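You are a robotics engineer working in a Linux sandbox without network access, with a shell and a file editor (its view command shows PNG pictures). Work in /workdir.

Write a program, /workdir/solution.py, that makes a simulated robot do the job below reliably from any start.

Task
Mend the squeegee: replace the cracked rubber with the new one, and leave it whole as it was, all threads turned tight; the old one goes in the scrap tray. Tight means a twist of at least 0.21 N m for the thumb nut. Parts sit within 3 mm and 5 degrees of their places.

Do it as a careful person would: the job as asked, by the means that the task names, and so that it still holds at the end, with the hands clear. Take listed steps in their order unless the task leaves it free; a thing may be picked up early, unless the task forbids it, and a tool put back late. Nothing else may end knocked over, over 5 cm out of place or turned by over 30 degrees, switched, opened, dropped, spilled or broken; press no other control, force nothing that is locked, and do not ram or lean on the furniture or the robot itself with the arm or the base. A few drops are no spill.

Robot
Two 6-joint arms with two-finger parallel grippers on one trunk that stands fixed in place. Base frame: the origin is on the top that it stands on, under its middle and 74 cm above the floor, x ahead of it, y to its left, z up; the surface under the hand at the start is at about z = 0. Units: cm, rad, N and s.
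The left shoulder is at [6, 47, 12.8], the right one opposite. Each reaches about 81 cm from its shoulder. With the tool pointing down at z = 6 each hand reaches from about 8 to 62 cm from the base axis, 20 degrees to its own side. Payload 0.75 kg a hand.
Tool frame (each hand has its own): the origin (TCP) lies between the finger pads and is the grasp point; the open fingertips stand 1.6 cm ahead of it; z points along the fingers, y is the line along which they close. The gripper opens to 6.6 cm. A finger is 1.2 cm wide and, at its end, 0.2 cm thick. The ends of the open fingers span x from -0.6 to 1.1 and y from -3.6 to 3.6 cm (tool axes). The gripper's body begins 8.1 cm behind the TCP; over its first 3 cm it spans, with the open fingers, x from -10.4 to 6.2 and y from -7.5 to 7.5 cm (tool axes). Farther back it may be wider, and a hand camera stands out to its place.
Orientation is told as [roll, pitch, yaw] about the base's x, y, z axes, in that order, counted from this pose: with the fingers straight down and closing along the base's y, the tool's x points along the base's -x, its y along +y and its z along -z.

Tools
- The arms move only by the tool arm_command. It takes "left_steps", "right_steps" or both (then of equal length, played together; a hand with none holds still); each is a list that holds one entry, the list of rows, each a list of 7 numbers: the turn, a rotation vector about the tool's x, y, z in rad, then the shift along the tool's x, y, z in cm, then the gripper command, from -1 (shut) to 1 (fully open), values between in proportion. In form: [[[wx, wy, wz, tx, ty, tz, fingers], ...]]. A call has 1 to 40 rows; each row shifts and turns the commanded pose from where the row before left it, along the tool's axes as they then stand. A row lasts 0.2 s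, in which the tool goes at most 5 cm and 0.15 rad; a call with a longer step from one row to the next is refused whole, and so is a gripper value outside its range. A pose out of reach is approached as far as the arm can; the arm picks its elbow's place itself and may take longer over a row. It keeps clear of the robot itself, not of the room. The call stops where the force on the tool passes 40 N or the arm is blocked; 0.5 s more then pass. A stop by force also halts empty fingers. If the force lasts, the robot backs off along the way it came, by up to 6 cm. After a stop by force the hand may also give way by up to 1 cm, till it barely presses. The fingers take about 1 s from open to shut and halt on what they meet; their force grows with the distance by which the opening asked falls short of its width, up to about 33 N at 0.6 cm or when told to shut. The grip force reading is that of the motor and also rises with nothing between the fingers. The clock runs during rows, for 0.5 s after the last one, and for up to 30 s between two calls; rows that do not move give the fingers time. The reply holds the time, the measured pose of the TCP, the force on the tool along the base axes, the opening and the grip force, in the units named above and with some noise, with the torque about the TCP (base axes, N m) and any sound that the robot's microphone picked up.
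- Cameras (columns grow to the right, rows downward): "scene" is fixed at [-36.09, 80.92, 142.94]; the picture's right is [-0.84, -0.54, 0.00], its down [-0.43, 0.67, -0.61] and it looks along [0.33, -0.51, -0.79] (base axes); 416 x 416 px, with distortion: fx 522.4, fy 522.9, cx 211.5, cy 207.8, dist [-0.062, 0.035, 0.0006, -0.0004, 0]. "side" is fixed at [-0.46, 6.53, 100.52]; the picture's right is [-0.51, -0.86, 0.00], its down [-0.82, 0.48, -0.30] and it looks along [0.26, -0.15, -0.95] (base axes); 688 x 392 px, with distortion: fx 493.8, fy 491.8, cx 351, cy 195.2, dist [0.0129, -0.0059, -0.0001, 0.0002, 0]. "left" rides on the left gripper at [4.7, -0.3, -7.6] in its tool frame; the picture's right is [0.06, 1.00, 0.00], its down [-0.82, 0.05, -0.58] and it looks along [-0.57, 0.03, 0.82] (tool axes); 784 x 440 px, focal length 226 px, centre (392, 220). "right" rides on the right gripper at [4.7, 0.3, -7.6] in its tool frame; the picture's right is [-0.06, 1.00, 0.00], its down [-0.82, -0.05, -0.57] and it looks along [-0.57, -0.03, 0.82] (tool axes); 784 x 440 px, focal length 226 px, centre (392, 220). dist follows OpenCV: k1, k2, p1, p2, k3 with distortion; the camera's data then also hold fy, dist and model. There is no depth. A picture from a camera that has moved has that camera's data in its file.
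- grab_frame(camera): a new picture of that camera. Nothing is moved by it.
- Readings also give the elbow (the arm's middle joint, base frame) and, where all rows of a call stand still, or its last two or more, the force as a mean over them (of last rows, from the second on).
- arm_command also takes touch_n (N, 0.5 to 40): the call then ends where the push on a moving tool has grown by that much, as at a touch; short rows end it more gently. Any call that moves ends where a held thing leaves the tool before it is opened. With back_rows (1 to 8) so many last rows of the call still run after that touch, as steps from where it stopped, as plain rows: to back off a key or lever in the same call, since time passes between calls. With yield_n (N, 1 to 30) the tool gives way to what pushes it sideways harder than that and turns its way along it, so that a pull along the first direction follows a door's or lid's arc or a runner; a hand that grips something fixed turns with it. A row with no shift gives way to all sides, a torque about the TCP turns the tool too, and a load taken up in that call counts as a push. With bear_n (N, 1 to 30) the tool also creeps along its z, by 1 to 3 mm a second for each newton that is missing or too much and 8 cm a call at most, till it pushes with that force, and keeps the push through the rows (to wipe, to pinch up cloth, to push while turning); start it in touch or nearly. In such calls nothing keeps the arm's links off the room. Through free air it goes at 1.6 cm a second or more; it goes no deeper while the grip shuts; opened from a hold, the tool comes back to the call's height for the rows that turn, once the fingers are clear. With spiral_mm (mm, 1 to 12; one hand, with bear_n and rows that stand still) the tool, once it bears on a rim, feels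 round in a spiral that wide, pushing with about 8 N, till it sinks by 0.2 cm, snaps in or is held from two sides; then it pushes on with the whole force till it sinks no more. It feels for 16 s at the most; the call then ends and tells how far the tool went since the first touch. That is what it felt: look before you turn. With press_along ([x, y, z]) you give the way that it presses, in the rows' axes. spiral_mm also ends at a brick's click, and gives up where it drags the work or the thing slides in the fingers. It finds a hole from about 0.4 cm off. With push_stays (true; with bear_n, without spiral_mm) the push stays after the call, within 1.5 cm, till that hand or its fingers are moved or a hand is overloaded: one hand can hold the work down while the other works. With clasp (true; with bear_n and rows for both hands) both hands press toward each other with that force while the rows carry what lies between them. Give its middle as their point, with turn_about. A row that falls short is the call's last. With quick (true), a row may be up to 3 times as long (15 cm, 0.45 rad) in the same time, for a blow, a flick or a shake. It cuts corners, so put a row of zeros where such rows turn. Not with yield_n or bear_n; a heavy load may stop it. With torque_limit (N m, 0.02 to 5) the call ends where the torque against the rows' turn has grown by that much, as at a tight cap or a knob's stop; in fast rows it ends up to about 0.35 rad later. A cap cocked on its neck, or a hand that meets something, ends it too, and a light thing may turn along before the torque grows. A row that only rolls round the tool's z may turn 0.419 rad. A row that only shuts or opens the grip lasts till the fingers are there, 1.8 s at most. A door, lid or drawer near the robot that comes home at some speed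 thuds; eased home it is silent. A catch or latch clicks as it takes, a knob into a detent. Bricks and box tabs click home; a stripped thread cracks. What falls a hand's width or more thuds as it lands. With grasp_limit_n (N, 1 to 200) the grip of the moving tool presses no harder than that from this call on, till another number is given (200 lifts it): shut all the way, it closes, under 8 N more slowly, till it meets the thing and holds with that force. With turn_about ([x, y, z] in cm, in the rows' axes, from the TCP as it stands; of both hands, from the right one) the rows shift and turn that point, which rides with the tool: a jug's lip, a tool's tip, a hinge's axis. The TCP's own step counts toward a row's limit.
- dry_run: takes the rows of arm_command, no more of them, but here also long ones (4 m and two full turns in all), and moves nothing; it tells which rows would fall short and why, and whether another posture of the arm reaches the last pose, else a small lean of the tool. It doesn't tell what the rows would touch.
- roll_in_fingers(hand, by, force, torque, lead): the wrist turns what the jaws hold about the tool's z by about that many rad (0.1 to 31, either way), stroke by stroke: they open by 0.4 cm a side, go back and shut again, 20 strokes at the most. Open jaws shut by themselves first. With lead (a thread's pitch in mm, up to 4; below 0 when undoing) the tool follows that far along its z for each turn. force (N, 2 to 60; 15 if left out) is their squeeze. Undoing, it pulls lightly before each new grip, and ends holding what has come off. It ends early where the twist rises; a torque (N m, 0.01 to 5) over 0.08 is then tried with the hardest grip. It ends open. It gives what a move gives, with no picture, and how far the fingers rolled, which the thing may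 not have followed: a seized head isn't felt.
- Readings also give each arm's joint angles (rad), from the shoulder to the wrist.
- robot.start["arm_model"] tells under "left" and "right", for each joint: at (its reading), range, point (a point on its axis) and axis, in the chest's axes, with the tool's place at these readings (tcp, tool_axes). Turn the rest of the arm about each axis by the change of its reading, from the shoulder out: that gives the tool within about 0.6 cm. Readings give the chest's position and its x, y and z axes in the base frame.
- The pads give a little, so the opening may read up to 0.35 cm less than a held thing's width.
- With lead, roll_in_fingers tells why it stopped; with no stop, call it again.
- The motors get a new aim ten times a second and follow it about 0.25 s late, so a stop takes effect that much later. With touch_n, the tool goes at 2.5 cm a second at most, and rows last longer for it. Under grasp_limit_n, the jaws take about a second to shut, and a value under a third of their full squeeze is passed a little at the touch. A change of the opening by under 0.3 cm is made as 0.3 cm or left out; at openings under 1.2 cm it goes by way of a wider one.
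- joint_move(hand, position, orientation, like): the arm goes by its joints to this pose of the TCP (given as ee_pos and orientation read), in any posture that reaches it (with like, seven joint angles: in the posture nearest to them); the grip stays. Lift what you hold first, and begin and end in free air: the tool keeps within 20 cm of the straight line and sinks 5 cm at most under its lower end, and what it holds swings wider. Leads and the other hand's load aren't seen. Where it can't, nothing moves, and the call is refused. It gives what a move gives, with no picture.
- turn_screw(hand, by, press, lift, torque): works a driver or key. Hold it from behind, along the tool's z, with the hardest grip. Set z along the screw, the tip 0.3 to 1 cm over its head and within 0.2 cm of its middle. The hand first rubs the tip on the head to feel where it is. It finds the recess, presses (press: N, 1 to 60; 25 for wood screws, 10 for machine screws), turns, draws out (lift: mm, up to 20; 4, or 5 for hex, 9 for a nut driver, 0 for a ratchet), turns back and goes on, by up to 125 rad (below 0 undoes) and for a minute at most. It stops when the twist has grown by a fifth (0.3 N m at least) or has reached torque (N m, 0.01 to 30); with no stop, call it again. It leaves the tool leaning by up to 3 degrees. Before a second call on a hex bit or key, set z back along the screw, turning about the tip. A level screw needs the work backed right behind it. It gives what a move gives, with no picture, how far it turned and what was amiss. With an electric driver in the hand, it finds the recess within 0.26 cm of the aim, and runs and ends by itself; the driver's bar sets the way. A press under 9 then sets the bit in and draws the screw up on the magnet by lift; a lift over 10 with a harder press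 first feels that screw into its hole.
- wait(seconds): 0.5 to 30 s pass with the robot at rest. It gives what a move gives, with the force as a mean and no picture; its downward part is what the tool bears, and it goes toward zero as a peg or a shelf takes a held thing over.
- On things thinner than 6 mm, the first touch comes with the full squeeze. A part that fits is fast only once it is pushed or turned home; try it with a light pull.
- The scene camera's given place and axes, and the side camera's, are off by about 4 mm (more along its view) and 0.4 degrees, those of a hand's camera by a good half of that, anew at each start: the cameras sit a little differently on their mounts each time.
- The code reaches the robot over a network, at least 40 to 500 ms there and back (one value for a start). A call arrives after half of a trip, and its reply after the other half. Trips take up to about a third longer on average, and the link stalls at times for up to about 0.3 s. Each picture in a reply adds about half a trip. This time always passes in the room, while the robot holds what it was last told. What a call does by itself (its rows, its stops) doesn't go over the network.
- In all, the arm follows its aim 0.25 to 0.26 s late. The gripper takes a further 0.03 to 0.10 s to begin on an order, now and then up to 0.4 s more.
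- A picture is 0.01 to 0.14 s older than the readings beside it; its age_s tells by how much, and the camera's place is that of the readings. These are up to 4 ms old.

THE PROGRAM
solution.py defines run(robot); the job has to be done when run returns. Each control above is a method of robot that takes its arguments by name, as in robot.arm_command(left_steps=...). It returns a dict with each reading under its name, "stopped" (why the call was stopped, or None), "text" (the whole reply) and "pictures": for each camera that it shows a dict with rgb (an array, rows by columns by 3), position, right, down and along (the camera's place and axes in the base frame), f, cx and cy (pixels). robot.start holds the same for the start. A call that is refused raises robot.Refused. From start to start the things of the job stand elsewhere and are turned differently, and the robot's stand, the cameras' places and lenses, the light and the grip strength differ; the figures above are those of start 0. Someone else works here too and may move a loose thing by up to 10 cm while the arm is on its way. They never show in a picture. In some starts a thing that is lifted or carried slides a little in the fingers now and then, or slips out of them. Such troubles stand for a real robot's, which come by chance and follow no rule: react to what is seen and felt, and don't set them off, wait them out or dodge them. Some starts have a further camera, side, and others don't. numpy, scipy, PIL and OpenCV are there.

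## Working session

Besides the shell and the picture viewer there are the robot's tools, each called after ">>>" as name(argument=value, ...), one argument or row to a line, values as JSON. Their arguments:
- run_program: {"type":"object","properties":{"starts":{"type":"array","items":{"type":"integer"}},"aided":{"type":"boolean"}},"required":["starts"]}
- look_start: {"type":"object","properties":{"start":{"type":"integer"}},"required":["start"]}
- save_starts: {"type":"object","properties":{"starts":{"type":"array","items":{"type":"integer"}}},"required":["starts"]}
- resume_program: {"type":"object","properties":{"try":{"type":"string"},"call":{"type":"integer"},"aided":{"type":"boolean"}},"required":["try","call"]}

Start 0 reads:
time: 0.0
left_ee_pos: [34.64, 7.42, 21.46]
left_orientation: [0.009, 0.007, -0.003]
left_contact_force: [0.5, 0.5, -0.3]
left_ft_torque: [0.04, 0.0, 0.01]
left_finger_gap: 6.61
left_gripper_force: 0.0
left_joint angles: [0.944, 0.497, 0.0, 0.904, 0.002, 1.752, 0.941]
left_elbow: [17.51, 31.21, 36.31]
right_ee_pos: [27.2, -22.79, 32.59]
right_orientation: [-0.007, 0.006, 0.0]
right_contact_force: [0.7, 0.0, 0.8]
right_ft_torque: [-0.04, 0.03, -0.01]
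right_finger_gap: 6.61
right_gripper_force: 0.0
right_joint angles: [0.852, -0.068, 0.0, 1.319, 0.0, 1.899, 0.852]
right_elbow: [8.61, -44.1, 43.09]
chest position: [-0.01, -0.02, 12.8]
chest axes: [[1.0, 0.0, 0.0], [0.0, 1.0, 0.0], [0.0, 0.0, 1.0]]
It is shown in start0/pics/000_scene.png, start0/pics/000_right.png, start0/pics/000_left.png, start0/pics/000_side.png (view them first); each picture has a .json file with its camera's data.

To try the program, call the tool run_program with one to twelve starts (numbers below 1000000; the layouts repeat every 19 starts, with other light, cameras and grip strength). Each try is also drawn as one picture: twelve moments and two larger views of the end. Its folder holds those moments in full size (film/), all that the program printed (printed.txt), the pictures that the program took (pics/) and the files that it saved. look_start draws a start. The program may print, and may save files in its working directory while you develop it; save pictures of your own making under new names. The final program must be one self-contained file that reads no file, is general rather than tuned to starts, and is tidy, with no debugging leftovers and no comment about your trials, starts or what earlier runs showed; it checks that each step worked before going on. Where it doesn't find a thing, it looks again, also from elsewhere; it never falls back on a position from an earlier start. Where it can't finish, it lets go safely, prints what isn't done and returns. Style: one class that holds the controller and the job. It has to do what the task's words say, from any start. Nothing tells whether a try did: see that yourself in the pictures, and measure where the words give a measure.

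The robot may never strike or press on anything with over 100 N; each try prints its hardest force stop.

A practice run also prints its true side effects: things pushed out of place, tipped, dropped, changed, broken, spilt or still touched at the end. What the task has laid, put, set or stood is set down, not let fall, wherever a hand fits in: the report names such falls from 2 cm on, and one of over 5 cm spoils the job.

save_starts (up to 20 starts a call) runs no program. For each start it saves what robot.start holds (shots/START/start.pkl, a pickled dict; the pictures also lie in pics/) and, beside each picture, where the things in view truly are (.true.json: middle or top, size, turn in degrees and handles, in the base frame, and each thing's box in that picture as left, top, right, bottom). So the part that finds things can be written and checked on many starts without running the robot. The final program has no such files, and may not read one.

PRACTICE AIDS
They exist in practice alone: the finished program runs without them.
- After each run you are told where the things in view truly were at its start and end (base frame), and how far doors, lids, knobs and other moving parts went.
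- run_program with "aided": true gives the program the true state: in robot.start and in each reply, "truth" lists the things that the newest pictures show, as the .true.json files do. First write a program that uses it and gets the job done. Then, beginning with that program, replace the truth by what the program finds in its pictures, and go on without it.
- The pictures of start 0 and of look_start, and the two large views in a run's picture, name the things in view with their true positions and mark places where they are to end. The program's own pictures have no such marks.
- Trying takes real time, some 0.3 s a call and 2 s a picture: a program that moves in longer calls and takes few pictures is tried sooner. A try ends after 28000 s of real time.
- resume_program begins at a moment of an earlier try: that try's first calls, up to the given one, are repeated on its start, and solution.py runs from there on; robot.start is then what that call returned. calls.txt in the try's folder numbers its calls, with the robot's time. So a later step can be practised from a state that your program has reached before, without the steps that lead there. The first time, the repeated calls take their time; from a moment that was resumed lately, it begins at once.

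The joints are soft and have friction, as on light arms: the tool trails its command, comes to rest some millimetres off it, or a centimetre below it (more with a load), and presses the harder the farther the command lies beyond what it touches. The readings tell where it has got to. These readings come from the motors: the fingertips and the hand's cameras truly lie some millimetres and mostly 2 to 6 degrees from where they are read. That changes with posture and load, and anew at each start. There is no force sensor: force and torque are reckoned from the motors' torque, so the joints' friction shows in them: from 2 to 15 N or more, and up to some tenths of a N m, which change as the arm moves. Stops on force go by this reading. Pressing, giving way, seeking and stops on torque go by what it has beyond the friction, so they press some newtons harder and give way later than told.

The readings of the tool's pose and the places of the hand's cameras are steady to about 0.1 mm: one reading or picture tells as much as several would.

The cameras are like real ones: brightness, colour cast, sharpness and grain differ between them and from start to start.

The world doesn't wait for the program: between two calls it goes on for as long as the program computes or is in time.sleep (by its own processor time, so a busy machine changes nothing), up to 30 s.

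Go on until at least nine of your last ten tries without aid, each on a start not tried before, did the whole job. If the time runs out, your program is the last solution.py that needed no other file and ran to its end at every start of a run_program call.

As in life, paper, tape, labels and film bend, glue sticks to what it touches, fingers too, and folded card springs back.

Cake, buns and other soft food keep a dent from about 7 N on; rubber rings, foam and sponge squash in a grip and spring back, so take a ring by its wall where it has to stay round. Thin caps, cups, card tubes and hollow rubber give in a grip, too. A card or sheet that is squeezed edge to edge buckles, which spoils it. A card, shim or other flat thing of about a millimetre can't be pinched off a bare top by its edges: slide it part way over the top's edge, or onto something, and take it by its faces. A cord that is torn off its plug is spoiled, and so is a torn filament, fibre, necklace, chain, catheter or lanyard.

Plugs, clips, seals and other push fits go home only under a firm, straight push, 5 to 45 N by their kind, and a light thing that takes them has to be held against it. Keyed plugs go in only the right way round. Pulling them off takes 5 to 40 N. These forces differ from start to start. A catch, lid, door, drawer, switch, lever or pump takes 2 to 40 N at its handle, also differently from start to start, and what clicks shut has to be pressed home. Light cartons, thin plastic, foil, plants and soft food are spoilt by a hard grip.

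```bash
cd /workdir; ls -laR . | head -50; for f in start0/pics/*.json; do echo $f; cat $f; echo; done; nproc; free -g; python3 -V; pip list 2>/dev/null
```

```text
.:
total 16
drwxr-xr-x  4 agent agent 4096 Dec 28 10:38 .
drwxr-xr-x 22 root  root  4096 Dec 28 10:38 ..
drwxr-xr-x  2 agent agent 4096 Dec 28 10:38 pics
drwxr-xr-x  3 agent agent 4096 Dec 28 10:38 start0

./pics:
total 8
drwxr-xr-x 2 agent agent 4096 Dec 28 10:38 .
drwxr-xr-x 4 agent agent 4096 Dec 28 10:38 ..

./start0:
total 12
drwxr-xr-x 3 agent agent 4096 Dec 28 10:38 .
drwxr-xr-x 4 agent agent 4096 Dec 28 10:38 ..
drwxr-xr-x 2 agent agent 4096 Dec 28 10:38 pics

./start0/pics:
total 1684
drwxr-xr-x 2 agent agent   4096 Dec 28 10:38 .
drwxr-xr-x 3 agent agent   4096 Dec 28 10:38 ..
-rw-r--r-- 1 agent agent    194 Jan  1  1970 000_left.json
-rw-r--r-- 1 agent agent 470801 Jan  1  1970 000_left.png
-rw-r--r-- 1 agent agent    196 Jan  1  1970 000_right.json
-rw-r--r-- 1 agent agent 487216 Jan  1  1970 000_right.png
-rw-r--r-- 1 agent agent    274 Jan  1  1970 000_scene.json
-rw-r--r-- 1 agent agent 267818 Jan  1  1970 000_scene.png
-rw-r--r-- 1 agent agent    275 Jan  1  1970 000_side.json
-rw-r--r-- 1 agent agent 468138 Jan  1  1970 000_side.png
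start0/pics/000_left.json
{"position": [29.92, 7.16, 29.05], "right": [-0.0569, 0.9983, 0.0091], "down": [0.8219, 0.0416, 0.5681], "along": [0.5668, 0.0398, -0.8229], "f": 225.9, "cx": 392.0, "cy": 220.0, "age_s": 0.078}
start0/pics/000_right.json
{"position": [22.61, -22.36, 40.18], "right": [0.0604, 0.9982, -0.008], "down": [0.8206, -0.0451, 0.5697], "along": [0.5683, -0.041, -0.8218], "f": 225.9, "cx": 392.0, "cy": 220.0, "age_s": 0.075}
start0/pics/000_scene.json
{"position": [-36.09, 80.92, 142.94], "right": [-0.8427, -0.5384, 0.0], "down": [-0.4268, 0.668, -0.6096], "along": [0.3282, -0.5137, -0.7927], "f": 522.4, "cx": 211.5, "cy": 207.8, "fy": 522.9, "dist": [-0.062, 0.035, 0.0006, -0.0004, 0], "model": "radial", "age_s": 0.097}
start0/pics/000_side.json
{"position": [-0.46, 6.53, 100.52], "right": [-0.5073, -0.8618, 0.0], "down": [-0.8224, 0.4841, -0.2989], "along": [0.2576, -0.1517, -0.9543], "f": 493.8, "cx": 351.0, "cy": 195.2, "fy": 491.8, "dist": [0.0129, -0.0059, -0.0001, 0.0002, 0], "model": "radial", "age_s": 0.105}
2
               total        used        free      shared  buff/cache   available
Mem:               3           0           3           0           0           3
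Swap:              0           0           0
Python 3.13.15
```

View /workdir/start0/pics/000_scene.png

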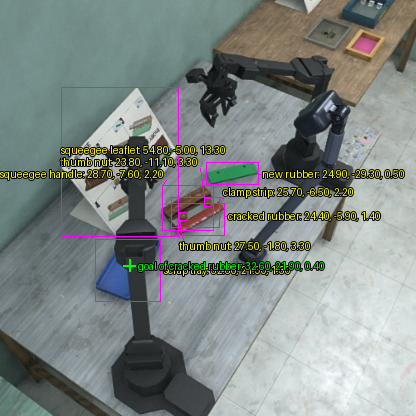

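View /workdir/start0/pics/000_side.png

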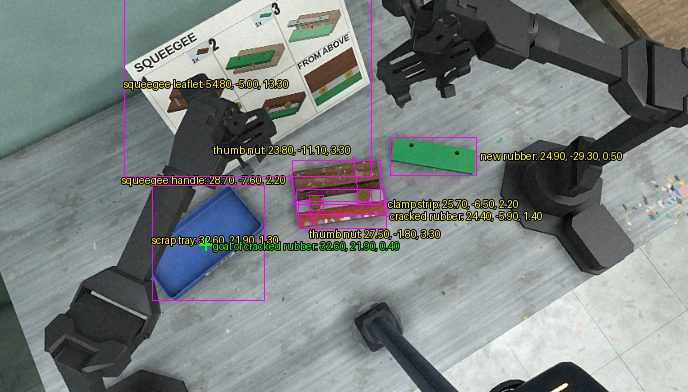

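View /workdir/start0/pics/000_left.png

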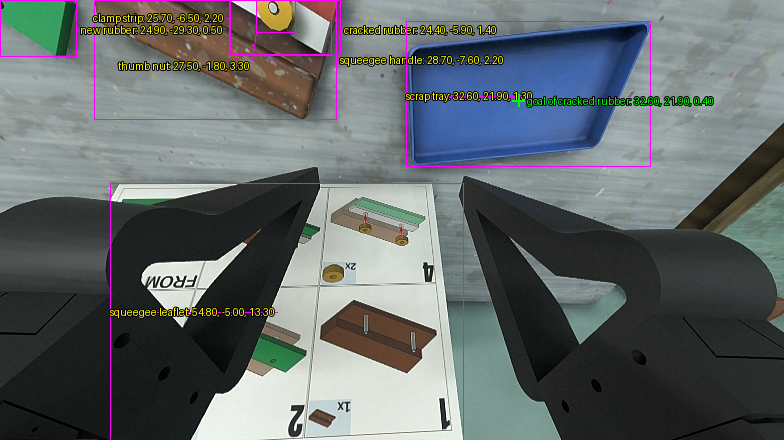

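View /workdir/start0/pics/000_right.png

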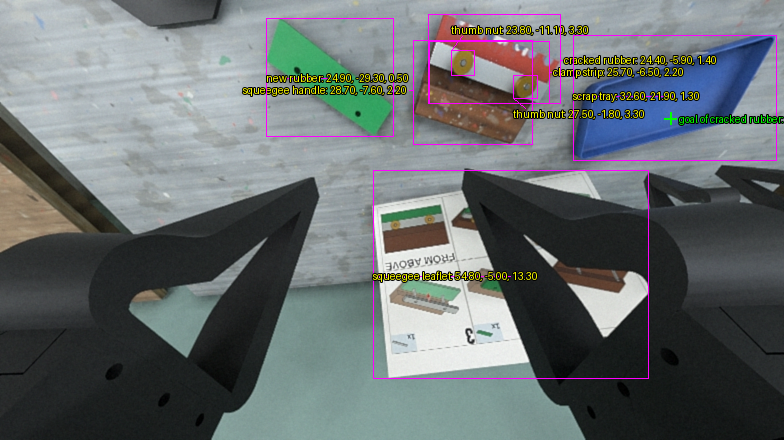

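>>> save_starts(
  starts=[0,1,2,3,4,5,6,7,8,9,10,11,12,13,14,15,16,17,18],
)

```text
shots/0: start.pkl, pics/000_scene.true.json, pics/000_right.true.json, pics/000_left.true.json, pics/000_side.true.json
shots/1: start.pkl, pics/000_scene.true.json, pics/000_right.true.json, pics/000_left.true.json, pics/000_side.true.json
shots/2: start.pkl, pics/000_scene.true.json, pics/000_right.true.json, pics/000_left.true.json, pics/000_side.true.json
shots/3: start.pkl, pics/000_scene.true.json, pics/000_right.true.json, pics/000_left.true.json, pics/000_side.true.json
shots/4: start.pkl, pics/000_scene.true.json, pics/000_right.true.json, pics/000_left.true.json, pics/000_side.true.json
shots/5: start.pkl, pics/000_scene.true.json, pics/000_right.true.json, pics/000_left.true.json, pics/000_side.true.json
shots/6: start.pkl, pics/000_scene.true.json, pics/000_right.true.json, pics/000_left.true.json, pics/000_side.true.json
shots/7: start.pkl, pics/000_scene.true.json, pics/000_right.true.json, pics/000_left.true.json, pics/000_side.true.json
shots/8: start.pkl, pics/000_scene.true.json, pics/000_right.true.json, pics/000_left.true.json, pics/000_side.true.json
shots/9: start.pkl, pics/000_scene.true.json, pics/000_right.true.json, pics/000_left.true.json, pics/000_side.true.json
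shots/10: start.pkl, pics/000_scene.true.json, pics/000_right.true.json, pics/000_left.true.json, pics/000_side.true.json
shots/11: start.pkl, pics/000_scene.true.json, pics/000_right.true.json, pics/000_left.true.json, pics/000_side.true.json
shots/12: start.pkl, pics/000_scene.true.json, pics/000_right.true.json, pics/000_left.true.json, pics/000_side.true.json
shots/13: start.pkl, pics/000_scene.true.json, pics/000_right.true.json, pics/000_left.true.json, pics/000_side.true.json
shots/14: start.pkl, pics/000_scene.true.json, pics/000_right.true.json, pics/000_left.true.json, pics/000_side.true.json
shots/15: start.pkl, pics/000_scene.true.json, pics/000_right.true.json, pics/000_left.true.json, pics/000_side.true.json
shots/16: start.pkl, pics/000_scene.true.json, pics/000_right.true.json, pics/000_left.true.json, pics/000_side.true.json
shots/17: start.pkl, pics/000_scene.true.json, pics/000_right.true.json, pics/000_left.true.json, pics/000_side.true.json
shots/18: start.pkl, pics/000_scene.true.json, pics/000_right.true.json, pics/000_left.true.json, pics/000_side.true.json
```

```bash
cd /workdir; ls shots/0 shots/0/pics; cat shots/0/pics/000_side.true.json; echo; python3 -c "
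import pickle,pprint
d=pickle.load(open('shots/0/start.pkl','rb'))
for k,v in d.items():
    if k=='pictures':
        for c,p in v.items():
            print(c,{a:(b.shape if a=='rgb' else b) for a,b in p.items()})
    else: print(k,repr(v))
"; python3 -c "
import numpy, scipy, cv2, PIL; print(numpy.__version__, scipy.__version__, cv2.__version__, PIL.__version__)
import matplotlib; print(matplotlib.__version__)"
```

```text
shots/0:
pics
start.pkl

shots/0/pics:
000_left.json
000_left.png
000_left.true.json
000_right.json
000_right.png
000_right.true.json
000_scene.json
000_scene.png
000_scene.true.json
000_side.json
000_side.png
000_side.true.json
{"time_s": 0.0, "things": [{"name": "squeegee handle", "centre": [28.7, -7.6, 2.2], "size": [18.0, 9.6, 4.3], "yaw": -112.0, "tilt": 0, "foot_top_z": [0.0, 4.3], "box": [292, 160, 380, 204]}, {"name": "new rubber", "centre": [24.9, -29.3, 0.5], "size": [18.0, 5.5, 0.9], "yaw": -131.0, "tilt": 0, "foot_top_z": [0.0, 0.9], "box": [390, 137, 476, 175]}, {"name": "clamp strip", "centre": [25.7, -6.5, 2.2], "size": [18.0, 2.5, 0.8], "yaw": -112.0, "tilt": 0, "foot_top_z": [1.8, 2.6], "box": [296, 189, 384, 214]}, {"name": "thumb nut", "centre": [27.5, -1.8, 3.3], "size": [2.8, 2.8, 1.5], "yaw": -112.0, "tilt": 0, "foot_top_z": [2.6, 4.1], "box": [309, 195, 323, 210]}, {"name": "thumb nut", "centre": [23.8, -11.1, 3.3], "size": [2.8, 2.8, 1.5], "yaw": -112.0, "tilt": 0, "foot_top_z": [2.6, 4.1], "box": [357, 189, 371, 202]}, {"name": "cracked rubber", "centre": [24.4, -5.9, 1.4], "size": [18.0, 5.5, 0.9], "yaw": -112.0, "tilt": 0, "foot_top_z": [0.9, 1.8], "box": [298, 201, 386, 228]}, {"name": "scrap", "top": [32.6, 21.9, 0.4], "size": [22.4, 11.4], "yaw": -79.0}, {"name": "scrap tray", "centre": [32.6, 21.9, 1.3], "size": [23.0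, 12.0, 2.5], "yaw": -79.0, "tilt": 0, "foot_top_z": [0.0, 2.5], "box": [152, 185, 264, 300]}, {"name": "squeegee leaflet", "centre": [54.8, -5.0, 13.3], "size": [42.0, 19.3, 26.5], "yaw": -85.0, "tilt": 0, "foot_top_z": [0.0, 26.5], "box": [124, -3, 371, 176]}]}
stopped None
text 'time: 0.0\nleft_ee_pos: [34.64, 7.42, 21.46]\nleft_orientation: [0.009, 0.007, -0.003]\nleft_contact_force: [0.5, 0.5, -0.3]\nleft_ft_torque: [0.04, 0.0, 0.01]\nleft_finger_gap: 6.61\nleft_gripper_force: 0.0\nleft_joint angles: [0.944, 0.497, 0.0, 0.904, 0.002, 1.752, 0.941]\nleft_elbow: [17.51, 31.21, 36.31]\nright_ee_pos: [27.2, -22.79, 32.59]\nright_orientation: [-0.007, 0.006, 0.0]\nright_contact_force: [0.7, 0.0, 0.8]\nright_ft_torque: [-0.04, 0.03, -0.01]\nright_finger_gap: 6.61\nright_gripper_force: 0.0\nright_joint angles: [0.852, -0.068, 0.0, 1.319, 0.0, 1.899, 0.852]\nright_elbow: [8.61, -44.1, 43.09]\nchest position: [-0.01, -0.02, 12.8]\nchest axes: [[1.0, 0.0, 0.0], [0.0, 1.0, 0.0], [0.0, 0.0, 1.0]]'
time 0.0
left_ee_pos [34.64, 7.42, 21.46]
left_orientation [0.009, 0.007, -0.003]
left_contact_force [0.5, 0.5, -0.3]
left_ft_torque [0.04, 0.0, 0.01]
left_finger_gap 6.61
left_gripper_force 0.0
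left_joint angles [0.944, 0.497, 0.0, 0.904, 0.002, 1.752, 0.941]
left_elbow [17.51, 31.21, 36.31]
right_ee_pos [27.2, -22.79, 32.59]
right_orientation [-0.007, 0.006, 0.0]
right_contact_force [0.7, 0.0, 0.8]
right_ft_torque [-0.04, 0.03, -0.01]
right_finger_gap 6.61
right_gripper_force 0.0
right_joint angles [0.852, -0.068, 0.0, 1.319, 0.0, 1.899, 0.852]
right_elbow [8.61, -44.1, 43.09]
chest position [-0.01, -0.02, 12.8]
chest axes [[1.0, 0.0, 0.0], [0.0, 1.0, 0.0], [0.0, 0.0, 1.0]]
scene {'position': array([-36.09,  80.92, 142.94]), 'right': array([-0.8427, -0.5384,  0.    ]), 'down': array([-0.4268,  0.668 , -0.6096]), 'along': array([ 0.3282, -0.5137, -0.7927]), 'f': 522.4, 'cx': 211.5, 'cy': 207.8, 'fy': 522.9, 'dist': array([-0.062 ,  0.035 ,  0.0006, -0.0004,  0.    ]), 'model': 'radial', 'age_s': 0.097, 'rgb': (416, 416, 3)}
right {'position': array([ 22.61, -22.36,  40.18]), 'right': array([ 0.0604,  0.9982, -0.008 ]), 'down': array([ 0.8206, -0.0451,  0.5697]), 'along': array([ 0.5683, -0.041 , -0.8218]), 'f': 225.9, 'cx': 392.0, 'cy': 220.0, 'age_s': 0.075, 'rgb': (440, 784, 3)}
left {'position': array([29.92,  7.16, 29.05]), 'right': array([-0.0569,  0.9983,  0.0091]), 'down': array([0.8219, 0.0416, 0.5681]), 'along': array([ 0.5668,  0.0398, -0.8229]), 'f': 225.9, 'cx': 392.0, 'cy': 220.0, 'age_s': 0.078, 'rgb': (440, 784, 3)}
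side {'position': array([ -0.46,   6.53, 100.52]), 'right': array([-0.5073, -0.8618,  0.    ]), 'down': array([-0.8224,  0.4841, -0.2989]), 'along': array([ 0.2576, -0.1517, -0.9543]), 'f': 493.8, 'cx': 351.0, 'cy': 195.2, 'fy': 491.8, 'dist': array([ 0.0129, -0.0059, -0.0001,  0.0002,  0.    ]), 'model': 'radial', 'age_s': 0.105, 'rgb': (392, 688, 3)}
arm_model {'left': {'at': [0.94405, 0.49655, 0.00017, 0.90391, 0.00105, 1.75249, 0.94073], 'range': [[-3.05433, 3.05433], [-1.81514, 1.22173], [0.0, 0.0], [0.03491, 3.10669], [-3.05433, 3.05433], [-1.8326, 2.19911], [-3.05433, 3.05433]], 'point': [[6.0, 47.0, -4.8], [6.0, 47.0, 0.0], [6.0, 47.0, 0.0], [17.45, 31.18, 23.54], [29.02, 15.22, 26.93], [34.8, 7.24, 28.63], [34.72, 7.33, 18.15]], 'axis': [[0.0, 0.0, -1.0], [0.8099, 0.5866, 0.0], [0.0, 0.0, 0.0], [0.8099, 0.5866, 0.0], [-0.5781, 0.7982, -0.1694], [0.81, 0.5864, -0.0011], [0.0076, -0.0086, 0.9999]], 'slides': [False, False, False, False, False, False, False], 'tcp': [34.65, 7.41, 8.65], 'tool_axes': [[-1.0, 0.0026, 0.0068], [0.0027, 1.0, 0.0086], [-0.0068, 0.0086, -0.9999]]}, 'right': {'at': [0.85224, -0.06807, 0.0, 1.31964, -0.00035, 1.89979, 0.85172], 'range': [[-3.05433, 3.05433], [-1.81514, 1.22173], [0.0, 0.0], [0.03491, 3.10669], [-3.05433, 3.05433], [-1.8326, 2.19911], [-3.05433, 3.05433]], 'point': [[6.0, -47.0, -4.8], [6.0, -47.0, 0.0], [6.0, -47.0, 0.0], [8.57, -44.06, 30.34], [21.07, -29.77, 36.62], [27.32, -22.62, 39.75], [27.25, -22.7, 29.28]], 'axis': [[0.0, 0.0, 1.0], [-0.7528, 0.6582, 0.0], [0.0, 0.0, 0.0], [-0.7528, 0.6582, 0.0], [0.625, 0.7148, 0.3138], [-0.7528, 0.6583, -0.0003], [-0.0062, -0.0075, -1.0]], 'slides': [False, False, False, False, False, False, False], 'tcp': [27.2, -22.77, 19.78], 'tool_axes': [[-1.0, 0.0003, 0.0054], [0.0003, 1.0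, -0.0075], [-0.0054, -0.0075, -1.0]]}}
2.3.5 1.16.1 4.12.0 12.3.0Traceback (most recent call last):
  File "<string>", line 3, in <module>
    import matplotlib; print(matplotlib.__version__)
    ^^^^^^^^^^^^^^^^^
ModuleNotFoundError: No module named 'matplotlib'
```

```bash
cd /workdir; mkdir -p tmp; cat > tmp/lst.py <<'E'
import json,pickle,glob
for s in range(19):
    d=pickle.load(open(f'shots/{s}/start.pkl','rb'))
    print('---',s,list(d['pictures']) if 'pictures' in d else [k for k in d if isinstance(d[k],dict) and 'rgb' in d[k]], d['left_ee_pos'],d['right_ee_pos'], d['chest position'])
    seen={}
    for f in glob.glob(f'shots/{s}/pics/*.true.json'):
        for t in json.load(open(f))['things']:
            seen[(t['name'],tuple(t.get('centre',t.get('top'))))]=t
    for k,t in sorted(seen.items()):
        print('  ',t['name'],k[1],t['size'],t['yaw'],t.get('foot_top_z'))
E
python3 tmp/lst.py; python3 -c "
import pickle
d=pickle.load(open('shots/0/start.pkl','rb')); print(d.keys())"
```

```text
--- 0 ['scene', 'right', 'left', 'side'] [34.64, 7.42, 21.46] [27.2, -22.79, 32.59] [-0.01, -0.02, 12.8]
   clamp strip (25.7, -6.5, 2.2) [18.0, 2.5, 0.8] -112.0 [1.8, 2.6]
   cracked rubber (24.4, -5.9, 1.4) [18.0, 5.5, 0.9] -112.0 [0.9, 1.8]
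   new rubber (24.9, -29.3, 0.5) [18.0, 5.5, 0.9] -131.0 [0.0, 0.9]
   scrap (32.6, 21.9, 0.4) [22.4, 11.4] -79.0 None
   scrap tray (32.6, 21.9, 1.3) [23.0, 12.0, 2.5] -79.0 [0.0, 2.5]
   squeegee handle (28.7, -7.6, 2.2) [18.0, 9.6, 4.3] -112.0 [0.0, 4.3]
   squeegee leaflet (54.8, -5.0, 13.3) [42.0, 19.3, 26.5] -85.0 [0.0, 26.5]
   thumb nut (23.8, -11.1, 3.3) [2.8, 2.8, 1.5] -112.0 [2.6, 4.1]
   thumb nut (27.5, -1.8, 3.3) [2.8, 2.8, 1.5] -112.0 [2.6, 4.1]
--- 1 ['scene', 'right', 'left', 'side'] [37.98, 26.03, 21.69] [33.05, -12.72, 21.48] [0.0, 0.0, 12.8]
   clamp strip (21.8, 3.8, 2.2) [18.0, 2.5, 0.8] -81.0 [1.8, 2.6]
   cracked rubber (20.4, 3.6, 1.4) [18.0, 5.5, 0.9] -81.0 [0.9, 1.8]
   new rubber (34.4, -32.1, 0.5) [18.0, 5.5, 0.9] 105.0 [0.0, 0.9]
   scrap (28.9, 31.5, 0.4) [22.4, 11.4] -96.0 None
   scrap tray (28.9, 31.5, 1.3) [23.0, 12.0, 2.5] -96.0 [0.0, 2.5]
   squeegee handle (25.0, 4.4, 2.2) [18.0, 9.6, 4.3] -81.0 [0.0, 4.3]
   squeegee leaflet (58.5, 8.0, 13.3) [42.0, 19.3, 26.5] -78.0 [0.0, 26.5]
   thumb nut (21.0, 8.8, 3.3) [2.8, 2.8, 1.5] -81.0 [2.6, 4.1]
   thumb nut (22.5, -1.1, 3.3) [2.8, 2.8, 1.5] -81.0 [2.6, 4.1]
--- 2 ['scene', 'right', 'left', 'side'] [33.52, 11.34, 21.54] [31.84, -15.55, 26.03] [0.0, 0.02, 12.8]
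   clamp strip (36.6, -1.3, 2.2) [18.0, 2.5, 0.8] -8.0 [1.8, 2.6]
   cracked rubber (36.4, -2.7, 1.4) [18.0, 5.5, 0.9] -8.0 [0.9, 1.8]
   new rubber (27.0, -29.7, 0.5) [18.0, 5.5, 0.9] -25.0 [0.0, 0.9]
   scrap (43.6, 22.4, 0.4) [22.4, 11.4] -90.0 None
   scrap tray (43.6, 22.4, 1.3) [23.0, 12.0, 2.5] -90.0 [0.0, 2.5]
   squeegee handle (37.0, 1.9, 2.2) [18.0, 9.6, 4.3] -8.0 [0.0, 4.3]
   squeegee leaflet (62.9, -2.3, 13.3) [42.0, 19.3, 26.5] -96.0 [0.0, 26.5]
   thumb nut (31.6, -0.6, 3.3) [2.8, 2.8, 1.5] -8.0 [2.6, 4.1]
   thumb nut (41.5, -2.0, 3.3) [2.8, 2.8, 1.5] -8.0 [2.6, 4.1]
--- 3 ['scene', 'right', 'left', 'side'] [39.61, 47.04, 20.46] [27.73, -42.73, 32.41] [0.01, 0.01, 12.8]
   clamp strip (8.7, -18.5, 2.2) [18.0, 2.5, 0.8] -83.0 [1.8, 2.6]
   cracked rubber (7.3, -18.7, 1.4) [18.0, 5.5, 0.9] -83.0 [0.9, 1.8]
   empty brown ink tub (57.0, 79.0, 4.1) [8.8, 8.8, 8.2] -80.0 [0.0, 8.2]
   lid (57.0, 79.0, 8.1) [9.6, 9.6, 1.0] -80.0 [7.7, 8.6]
   new rubber (30.6, -6.8, 0.5) [18.0, 5.5, 0.9] -164.0 [0.0, 0.9]
   scrap (15.4, 17.4, 0.4) [22.4, 11.4] -81.0 None
   scrap tray (15.4, 17.4, 1.3) [23.0, 12.0, 2.5] -81.0 [0.0, 2.5]
   squeegee handle (11.9, -18.2, 2.2) [18.0, 9.6, 4.3] -83.0 [0.0, 4.3]
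   thumb nut (8.1, -13.6, 3.3) [2.8, 2.8, 1.5] -83.0 [2.6, 4.1]
   thumb nut (9.2, -23.5, 3.3) [2.8, 2.8, 1.5] -83.0 [2.6, 4.1]
--- 4 ['scene', 'right', 'left', 'side'] [32.53, 14.07, 21.48] [33.8, -10.58, 21.48] [-0.01, -0.0, 12.81]
   clamp strip (32.5, 1.9, 2.2) [18.0, 2.5, 0.8] -55.0 [1.8, 2.6]
   cracked rubber (31.3, 1.0, 1.4) [18.0, 5.5, 0.9] -55.0 [0.9, 1.8]
   new rubber (26.5, -24.7, 0.5) [18.0, 5.5, 0.9] 129.0 [0.0, 0.9]
   scrap (32.0, 29.3, 0.4) [22.4, 11.4] -110.0 None
   scrap tray (32.0, 29.3, 1.3) [23.0, 12.0, 2.5] -110.0 [0.0, 2.5]
   squeegee handle (35.1, 3.7, 2.2) [18.0, 9.6, 4.3] -55.0 [0.0, 4.3]
   squeegee leaflet (56.8, 8.8, 13.3) [42.0, 19.3, 26.5] -89.0 [0.0, 26.5]
   thumb nut (29.6, 5.9, 3.3) [2.8, 2.8, 1.5] -55.0 [2.6, 4.1]
   thumb nut (35.4, -2.2, 3.3) [2.8, 2.8, 1.5] -55.0 [2.6, 4.1]
--- 5 ['scene', 'right', 'left', 'side'] [39.59, 47.07, 23.36] [35.75, -47.26, 23.89] [0.01, 0.0, 12.79]
   clamp strip (11.8, -22.7, 2.2) [18.0, 2.5, 0.8] -98.0 [1.8, 2.6]
   cracked rubber (10.4, -22.5, 1.4) [18.0, 5.5, 0.9] -98.0 [0.9, 1.8]
   empty brown ink tub (62.0, 79.0, 4.1) [8.8, 8.8, 8.2] -80.0 [0.0, 8.2]
   lid (62.0, 79.0, 8.1) [9.6, 9.6, 1.0] -80.0 [7.7, 8.6]
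   new rubber (32.0, -24.3, 0.5) [18.0, 5.5, 0.9] -47.0 [0.0, 0.9]
   scrap (24.2, -0.5, 0.4) [22.4, 11.4] 17.0 None
   squeegee handle (15.0, -23.1, 2.2) [18.0, 9.6, 4.3] -98.0 [0.0, 4.3]
   thumb nut (11.1, -27.6, 3.3) [2.8, 2.8, 1.5] -98.0 [2.6, 4.1]
   thumb nut (12.5, -17.7, 3.3) [2.8, 2.8, 1.5] -98.0 [2.6, 4.1]
--- 6 ['scene', 'right', 'left', 'side'] [34.89, 6.24, 21.36] [34.92, -23.08, 24.37] [-0.01, -0.0, 12.79]
   clamp strip (17.7, -4.4, 2.2) [18.0, 2.5, 0.8] -62.0 [1.8, 2.6]
   cracked rubber (16.5, -5.0, 1.4) [18.0, 5.5, 0.9] -62.0 [0.9, 1.8]
   new rubber (16.8, -23.1, 0.5) [18.0, 5.5, 0.9] 30.0 [0.0, 0.9]
   scrap (16.0, 24.3, 0.4) [22.4, 11.4] -81.0 None
   scrap tray (16.0, 24.3, 1.3) [23.0, 12.0, 2.5] -81.0 [0.0, 2.5]
   squeegee handle (20.6, -2.9, 2.2) [18.0, 9.6, 4.3] -62.0 [0.0, 4.3]
   squeegee leaflet (50.5, 8.6, 13.3) [42.0, 19.3, 26.5] -83.0 [0.0, 26.5]
   thumb nut (15.4, 0.0, 3.3) [2.8, 2.8, 1.5] -62.0 [2.6, 4.1]
   thumb nut (20.1, -8.8, 3.3) [2.8, 2.8, 1.5] -62.0 [2.6, 4.1]
--- 7 ['scene', 'right', 'left', 'side'] [34.0, 9.93, 23.64] [36.43, -20.59, 21.62] [0.01, 0.0, 12.8]
   clamp strip (11.7, -3.4, 2.2) [18.0, 2.5, 0.8] -101.0 [1.8, 2.6]
   cracked rubber (10.3, -3.1, 1.4) [18.0, 5.5, 0.9] -101.0 [0.9, 1.8]
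   new rubber (16.3, -24.1, 0.5) [18.0, 5.5, 0.9] -29.0 [0.0, 0.9]
   scrap (22.1, 22.0, 0.4) [22.4, 11.4] -76.0 None
   scrap tray (22.1, 22.0, 1.3) [23.0, 12.0, 2.5] -76.0 [0.0, 2.5]
   squeegee handle (14.8, -4.0, 2.2) [18.0, 9.6, 4.3] -101.0 [0.0, 4.3]
   squeegee leaflet (49.3, -7.2, 13.3) [42.0, 19.3, 26.5] -89.0 [0.0, 26.5]
   thumb nut (10.7, -8.3, 3.3) [2.8, 2.8, 1.5] -101.0 [2.6, 4.1]
   thumb nut (12.6, 1.5, 3.3) [2.8, 2.8, 1.5] -101.0 [2.6, 4.1]
--- 8 ['scene', 'right', 'left', 'side'] [36.79, 20.0, 21.57] [34.26, -8.96, 21.47] [0.01, 0.0, 12.81]
   clamp strip (21.3, -1.9, 2.2) [18.0, 2.5, 0.8] -101.0 [1.8, 2.6]
   cracked rubber (20.0, -1.6, 1.4) [18.0, 5.5, 0.9] -101.0 [0.9, 1.8]
   new rubber (42.0, 4.4, 0.5) [18.0, 5.5, 0.9] -56.0 [0.0, 0.9]
   scrap (26.1, 27.3, 0.4) [22.4, 11.4] -92.0 None
   scrap tray (26.1, 27.3, 1.3) [23.0, 12.0, 2.5] -92.0 [0.0, 2.5]
   squeegee handle (24.5, -2.5, 2.2) [18.0, 9.6, 4.3] -101.0 [0.0, 4.3]
   squeegee leaflet (61.9, -4.1, 13.3) [42.0, 19.3, 26.5] -90.0 [0.0, 26.5]
   thumb nut (20.4, -6.8, 3.3) [2.8, 2.8, 1.5] -101.0 [2.6, 4.1]
   thumb nut (22.2, 3.1, 3.3) [2.8, 2.8, 1.5] -101.0 [2.6, 4.1]
--- 9 ['scene', 'right', 'left', 'side'] [34.55, 7.74, 21.42] [33.63, -24.9, 21.74] [0.01, -0.0, 12.79]
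   clamp strip (19.5, -9.6, 2.2) [18.0, 2.5, 0.8] -86.0 [1.8, 2.6]
   cracked rubber (18.1, -9.7, 1.4) [18.0, 5.5, 0.9] -86.0 [0.9, 1.8]
   new rubber (39.5, -5.2, 0.5) [18.0, 5.5, 0.9] 129.0 [0.0, 0.9]
   scrap (29.7, 16.9, 0.4) [22.4, 11.4] 153.0 None
   scrap tray (29.7, 16.9, 1.3) [23.0, 12.0, 2.5] 153.0 [0.0, 2.5]
   squeegee handle (22.7, -9.4, 2.2) [18.0, 9.6, 4.3] -86.0 [0.0, 4.3]
   squeegee leaflet (63.2, 18.4, 13.3) [42.0, 19.3, 26.5] -94.0 [0.0, 26.5]
   thumb nut (19.2, -4.6, 3.3) [2.8, 2.8, 1.5] -86.0 [2.6, 4.1]
   thumb nut (19.8, -14.6, 3.3) [2.8, 2.8, 1.5] -86.0 [2.6, 4.1]
--- 10 ['scene', 'right', 'left', 'side'] [39.55, 46.96, 20.45] [29.82, -33.19, 33.88] [0.02, 0.01, 12.8]
   clamp strip (16.4, -27.8, 2.2) [18.0, 2.5, 0.8] -94.0 [1.8, 2.6]
   cracked rubber (15.0, -27.7, 1.4) [18.0, 5.5, 0.9] -94.0 [0.9, 1.8]
   lid (67.0, 79.0, 8.1) [9.6, 9.6, 1.0] -80.0 [7.7, 8.6]
   new rubber (54.4, -36.1, 0.5) [18.0, 5.5, 0.9] -172.0 [0.0, 0.9]
   scrap (31.4, 17.5, 0.4) [22.4, 11.4] -100.0 None
   scrap tray (31.4, 17.5, 1.3) [23.0, 12.0, 2.5] -100.0 [0.0, 2.5]
   squeegee handle (19.6, -28.0, 2.2) [18.0, 9.6, 4.3] -94.0 [0.0, 4.3]
   thumb nut (16.0, -32.8, 3.3) [2.8, 2.8, 1.5] -94.0 [2.6, 4.1]
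   thumb nut (16.7, -22.8, 3.3) [2.8, 2.8, 1.5] -94.0 [2.6, 4.1]
--- 11 ['scene', 'right', 'left', 'side'] [36.01, 21.39, 21.56] [33.87, -10.43, 21.48] [-0.0, 0.0, 12.81]
   clamp strip (18.7, 2.4, 2.2) [18.0, 2.5, 0.8] -109.0 [1.8, 2.6]
   cracked rubber (17.4, 2.9, 1.4) [18.0, 5.5, 0.9] -109.0 [0.9, 1.8]
   new rubber (22.0, -23.3, 0.5) [18.0, 5.5, 0.9] 175.0 [0.0, 0.9]
   scrap (26.7, 30.2, 0.4) [22.4, 11.4] -76.0 None
   scrap tray (26.7, 30.2, 1.3) [23.0, 12.0, 2.5] -76.0 [0.0, 2.5]
   squeegee handle (21.8, 1.4, 2.2) [18.0, 9.6, 4.3] -109.0 [0.0, 4.3]
   squeegee leaflet (49.7, -3.9, 13.3) [42.0, 19.3, 26.5] -81.0 [0.0, 26.5]
   thumb nut (17.1, -2.3, 3.3) [2.8, 2.8, 1.5] -109.0 [2.6, 4.1]
   thumb nut (20.3, 7.1, 3.3) [2.8, 2.8, 1.5] -109.0 [2.6, 4.1]
--- 12 ['scene', 'right', 'left', 'side'] [39.63, 46.94, 25.85] [36.36, -41.89, 26.34] [0.0, 0.0, 12.8]
   clamp strip (32.9, -17.8, 2.2) [18.0, 2.5, 0.8] -125.0 [1.8, 2.6]
   cracked rubber (31.8, -17.0, 1.4) [18.0, 5.5, 0.9] -125.0 [0.9, 1.8]
   new rubber (22.5, -41.4, 0.5) [18.0, 5.5, 0.9] -58.0 [0.0, 0.9]
   scrap (29.3, 21.7, 0.4) [22.4, 11.4] -102.0 None
   scrap tray (29.3, 21.7, 1.3) [23.0, 12.0, 2.5] -102.0 [0.0, 2.5]
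   squeegee handle (35.6, -19.6, 2.2) [18.0, 9.6, 4.3] -125.0 [0.0, 4.3]
   squeegee leaflet (61.6, -18.9, 13.3) [42.0, 19.3, 26.5] -82.0 [0.0, 26.5]
   thumb nut (30.1, -21.9, 3.3) [2.8, 2.8, 1.5] -125.0 [2.6, 4.1]
   thumb nut (35.8, -13.7, 3.3) [2.8, 2.8, 1.5] -125.0 [2.6, 4.1]
--- 13 ['scene', 'right', 'left', 'side'] [39.66, 46.95, 25.17] [40.64, -42.59, 25.6] [0.02, 0.03, 12.8]
   clamp strip (18.1, -15.8, 2.2) [18.0, 2.5, 0.8] -99.0 [1.8, 2.6]
   cracked rubber (16.8, -15.6, 1.4) [18.0, 5.5, 0.9] -99.0 [0.9, 1.8]
   empty brown ink tub (62.0, 74.0, 4.1) [8.8, 8.8, 8.2] -80.0 [0.0, 8.2]
   lid (62.0, 74.0, 8.1) [9.6, 9.6, 1.0] -80.0 [7.7, 8.6]
   new rubber (26.6, -36.1, 0.5) [18.0, 5.5, 0.9] -142.0 [0.0, 0.9]
   scrap (22.6, 8.9, 0.4) [22.4, 11.4] -106.0 None
   squeegee handle (21.4, -16.3, 2.2) [18.0, 9.6, 4.3] -99.0 [0.0, 4.3]
   squeegee leaflet (54.7, -23.7, 13.3) [42.0, 19.3, 26.5] -101.0 [0.0, 26.5]
   thumb nut (17.4, -20.8, 3.3) [2.8, 2.8, 1.5] -99.0 [2.6, 4.1]
   thumb nut (18.9, -10.9, 3.3) [2.8, 2.8, 1.5] -99.0 [2.6, 4.1]
--- 14 ['scene', 'right', 'left', 'side'] [36.38, 20.61, 21.62] [33.85, -10.42, 21.48] [-0.01, -0.0, 12.81]
   clamp strip (13.1, 3.8, 2.2) [18.0, 2.5, 0.8] -68.0 [1.8, 2.6]
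   cracked rubber (11.8, 3.3, 1.4) [18.0, 5.5, 0.9] -68.0 [0.9, 1.8]
   new rubber (29.3, -34.0, 0.5) [18.0, 5.5, 0.9] 52.0 [0.0, 0.9]
   scrap (32.6, 30.3, 0.4) [22.4, 11.4] -101.0 None
   scrap tray (32.6, 30.3, 1.3) [23.0, 12.0, 2.5] -101.0 [0.0, 2.5]
   squeegee handle (16.1, 5.1, 2.2) [18.0, 9.6, 4.3] -68.0 [0.0, 4.3]
   squeegee leaflet (52.9, -7.1, 13.3) [42.0, 19.3, 26.5] -80.0 [0.0, 26.5]
   thumb nut (11.2, 8.5, 3.3) [2.8, 2.8, 1.5] -68.0 [2.6, 4.1]
   thumb nut (15.0, -0.8, 3.3) [2.8, 2.8, 1.5] -68.0 [2.6, 4.1]
--- 15 ['scene', 'right', 'left', 'side'] [42.27, 35.17, 21.58] [35.33, -2.76, 21.34] [-0.0, -0.02, 12.79]
   clamp strip (24.6, 10.1, 2.2) [18.0, 2.5, 0.8] -144.0 [1.8, 2.6]
   cracked rubber (23.7, 11.2, 1.4) [18.0, 5.5, 0.9] -144.0 [0.9, 1.8]
   new rubber (26.3, -18.3, 0.5) [18.0, 5.5, 0.9] 127.0 [0.0, 0.9]
   scrap (24.1, 34.2, 0.4) [22.4, 11.4] -106.0 None
   scrap tray (24.1, 34.2, 1.3) [23.0, 12.0, 2.5] -106.0 [0.0, 2.5]
   squeegee handle (26.4, 7.5, 2.2) [18.0, 9.6, 4.3] -144.0 [0.0, 4.3]
   squeegee leaflet (52.9, -5.9, 13.3) [42.0, 19.3, 26.5] -92.0 [0.0, 26.5]
   thumb nut (20.5, 7.2, 3.3) [2.8, 2.8, 1.5] -144.0 [2.6, 4.1]
   thumb nut (28.6, 13.0, 3.3) [2.8, 2.8, 1.5] -144.0 [2.6, 4.1]
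--- 16 ['scene', 'right', 'left', 'side'] [36.88, 19.87, 21.56] [33.64, -11.07, 21.49] [0.01, -0.02, 12.81]
   clamp strip (30.6, 1.9, 2.2) [18.0, 2.5, 0.8] -78.0 [1.8, 2.6]
   cracked rubber (29.2, 1.6, 1.4) [18.0, 5.5, 0.9] -78.0 [0.9, 1.8]
   new rubber (54.6, -17.1, 0.5) [18.0, 5.5, 0.9] -123.0 [0.0, 0.9]
   scrap (28.5, 26.5, 0.4) [22.4, 11.4] -87.0 None
   scrap tray (28.5, 26.5, 1.3) [23.0, 12.0, 2.5] -87.0 [0.0, 2.5]
   squeegee handle (33.8, 2.5, 2.2) [18.0, 9.6, 4.3] -78.0 [0.0, 4.3]
   squeegee leaflet (57.5, 16.2, 13.3) [42.0, 19.3, 26.5] -86.0 [0.0, 26.5]
   thumb nut (29.6, 6.8, 3.3) [2.8, 2.8, 1.5] -78.0 [2.6, 4.1]
   thumb nut (31.6, -3.0, 3.3) [2.8, 2.8, 1.5] -78.0 [2.6, 4.1]
--- 17 ['scene', 'right', 'left', 'side'] [39.64, 46.97, 24.81] [33.2, -29.67, 25.26] [-0.01, 0.0, 12.79]
   clamp strip (19.0, -7.6, 2.2) [18.0, 2.5, 0.8] -134.0 [1.8, 2.6]
   cracked rubber (18.0, -6.7, 1.4) [18.0, 5.5, 0.9] -134.0 [0.9, 1.8]
   empty brown ink tub (52.0, 79.0, 4.1) [8.8, 8.8, 8.2] -80.0 [0.0, 8.2]
   lid (52.0, 79.0, 8.1) [9.6, 9.6, 1.0] -80.0 [7.7, 8.6]
   new rubber (23.6, -33.5, 0.5) [18.0, 5.5, 0.9] -102.0 [0.0, 0.9]
   scrap (23.1, 16.0, 0.4) [22.4, 11.4] -106.0 None
   scrap tray (23.1, 16.0, 1.3) [23.0, 12.0, 2.5] -106.0 [0.0, 2.5]
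   squeegee handle (21.3, -9.9, 2.2) [18.0, 9.6, 4.3] -134.0 [0.0, 4.3]
   squeegee leaflet (45.5, -4.8, 13.3) [42.0, 19.3, 26.5] -89.0 [0.0, 26.5]
   thumb nut (15.5, -11.2, 3.3) [2.8, 2.8, 1.5] -134.0 [2.6, 4.1]
   thumb nut (22.4, -4.1, 3.3) [2.8, 2.8, 1.5] -134.0 [2.6, 4.1]
--- 18 ['scene', 'right', 'left', 'side'] [29.0, -0.8, 21.45] [25.44, -37.02, 32.02] [-0.0, 0.0, 12.82]
   clamp strip (17.2, -14.9, 2.2) [18.0, 2.5, 0.8] -26.0 [1.8, 2.6]
   cracked rubber (16.6, -16.2, 1.4) [18.0, 5.5, 0.9] -26.0 [0.9, 1.8]
   new rubber (37.5, -37.1, 0.5) [18.0, 5.5, 0.9] -75.0 [0.0, 0.9]
   scrap (8.2, 21.3, 0.4) [22.4, 11.4] -79.0 None
   scrap tray (8.2, 21.3, 1.3) [23.0, 12.0, 2.5] -79.0 [0.0, 2.5]
   squeegee handle (18.6, -12.0, 2.2) [18.0, 9.6, 4.3] -26.0 [0.0, 4.3]
   squeegee leaflet (44.2, -3.1, 13.3) [42.0, 19.3, 26.5] -98.0 [0.0, 26.5]
   thumb nut (12.7, -12.7, 3.3) [2.8, 2.8, 1.5] -26.0 [2.6, 4.1]
   thumb nut (21.7, -17.1, 3.3) [2.8, 2.8, 1.5] -26.0 [2.6, 4.1]
dict_keys(['stopped', 'text', 'time', 'left_ee_pos', 'left_orientation', 'left_contact_force', 'left_ft_torque', 'left_finger_gap', 'left_gripper_force', 'left_joint angles', 'left_elbow', 'right_ee_pos', 'right_orientation', 'right_contact_force', 'right_ft_torque', 'right_finger_gap', 'right_gripper_force', 'right_joint angles', 'right_elbow', 'chest position', 'chest axes', 'pictures', 'arm_model'])
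```

```bash
cd /workdir; cat > tmp/mont.py <<'E'
import cv2,numpy as np,sys
def mont(files,cols,out,scale=1,labels=None):
    ims=[]
    for i,f in enumerate(files):
        im=cv2.imread(f) if isinstance(f,str) else f.copy()
        if scale!=1: im=cv2.resize(im,None,fx=scale,fy=scale,interpolation=cv2.INTER_AREA if scale<1 else cv2.INTER_CUBIC)
        cv2.putText(im,str(labels[i] if labels else i),(5,20),0,0.6,(0,255,255),2)
        ims.append(im)
    h=max(i.shape[0] for i in ims);w=max(i.shape[1] for i in ims)
    rows=(len(ims)+cols-1)//cols
    M=np.zeros((rows*h,cols*w,3),np.uint8)
    for i,im in enumerate(ims):
        r,c=divmod(i,cols);M[r*h:r*h+im.shape[0],c*w:c*w+im.shape[1]]=im
    cv2.imwrite(out,M)
if __name__=='__main__':
    mont([f'shots/{s}/pics/000_scene.png' for s in range(19)],5,'tmp/m_scene.png')
    mont([f'shots/{s}/pics/000_side.png' for s in range(9)],3,'tmp/m_side1.png')
    mont([f'shots/{s}/pics/000_side.png' for s in range(9,19)],3,'tmp/m_side2.png',labels=list(range(9,19)))
E
python3 tmp/mont.py
```

```text
(no output)
```

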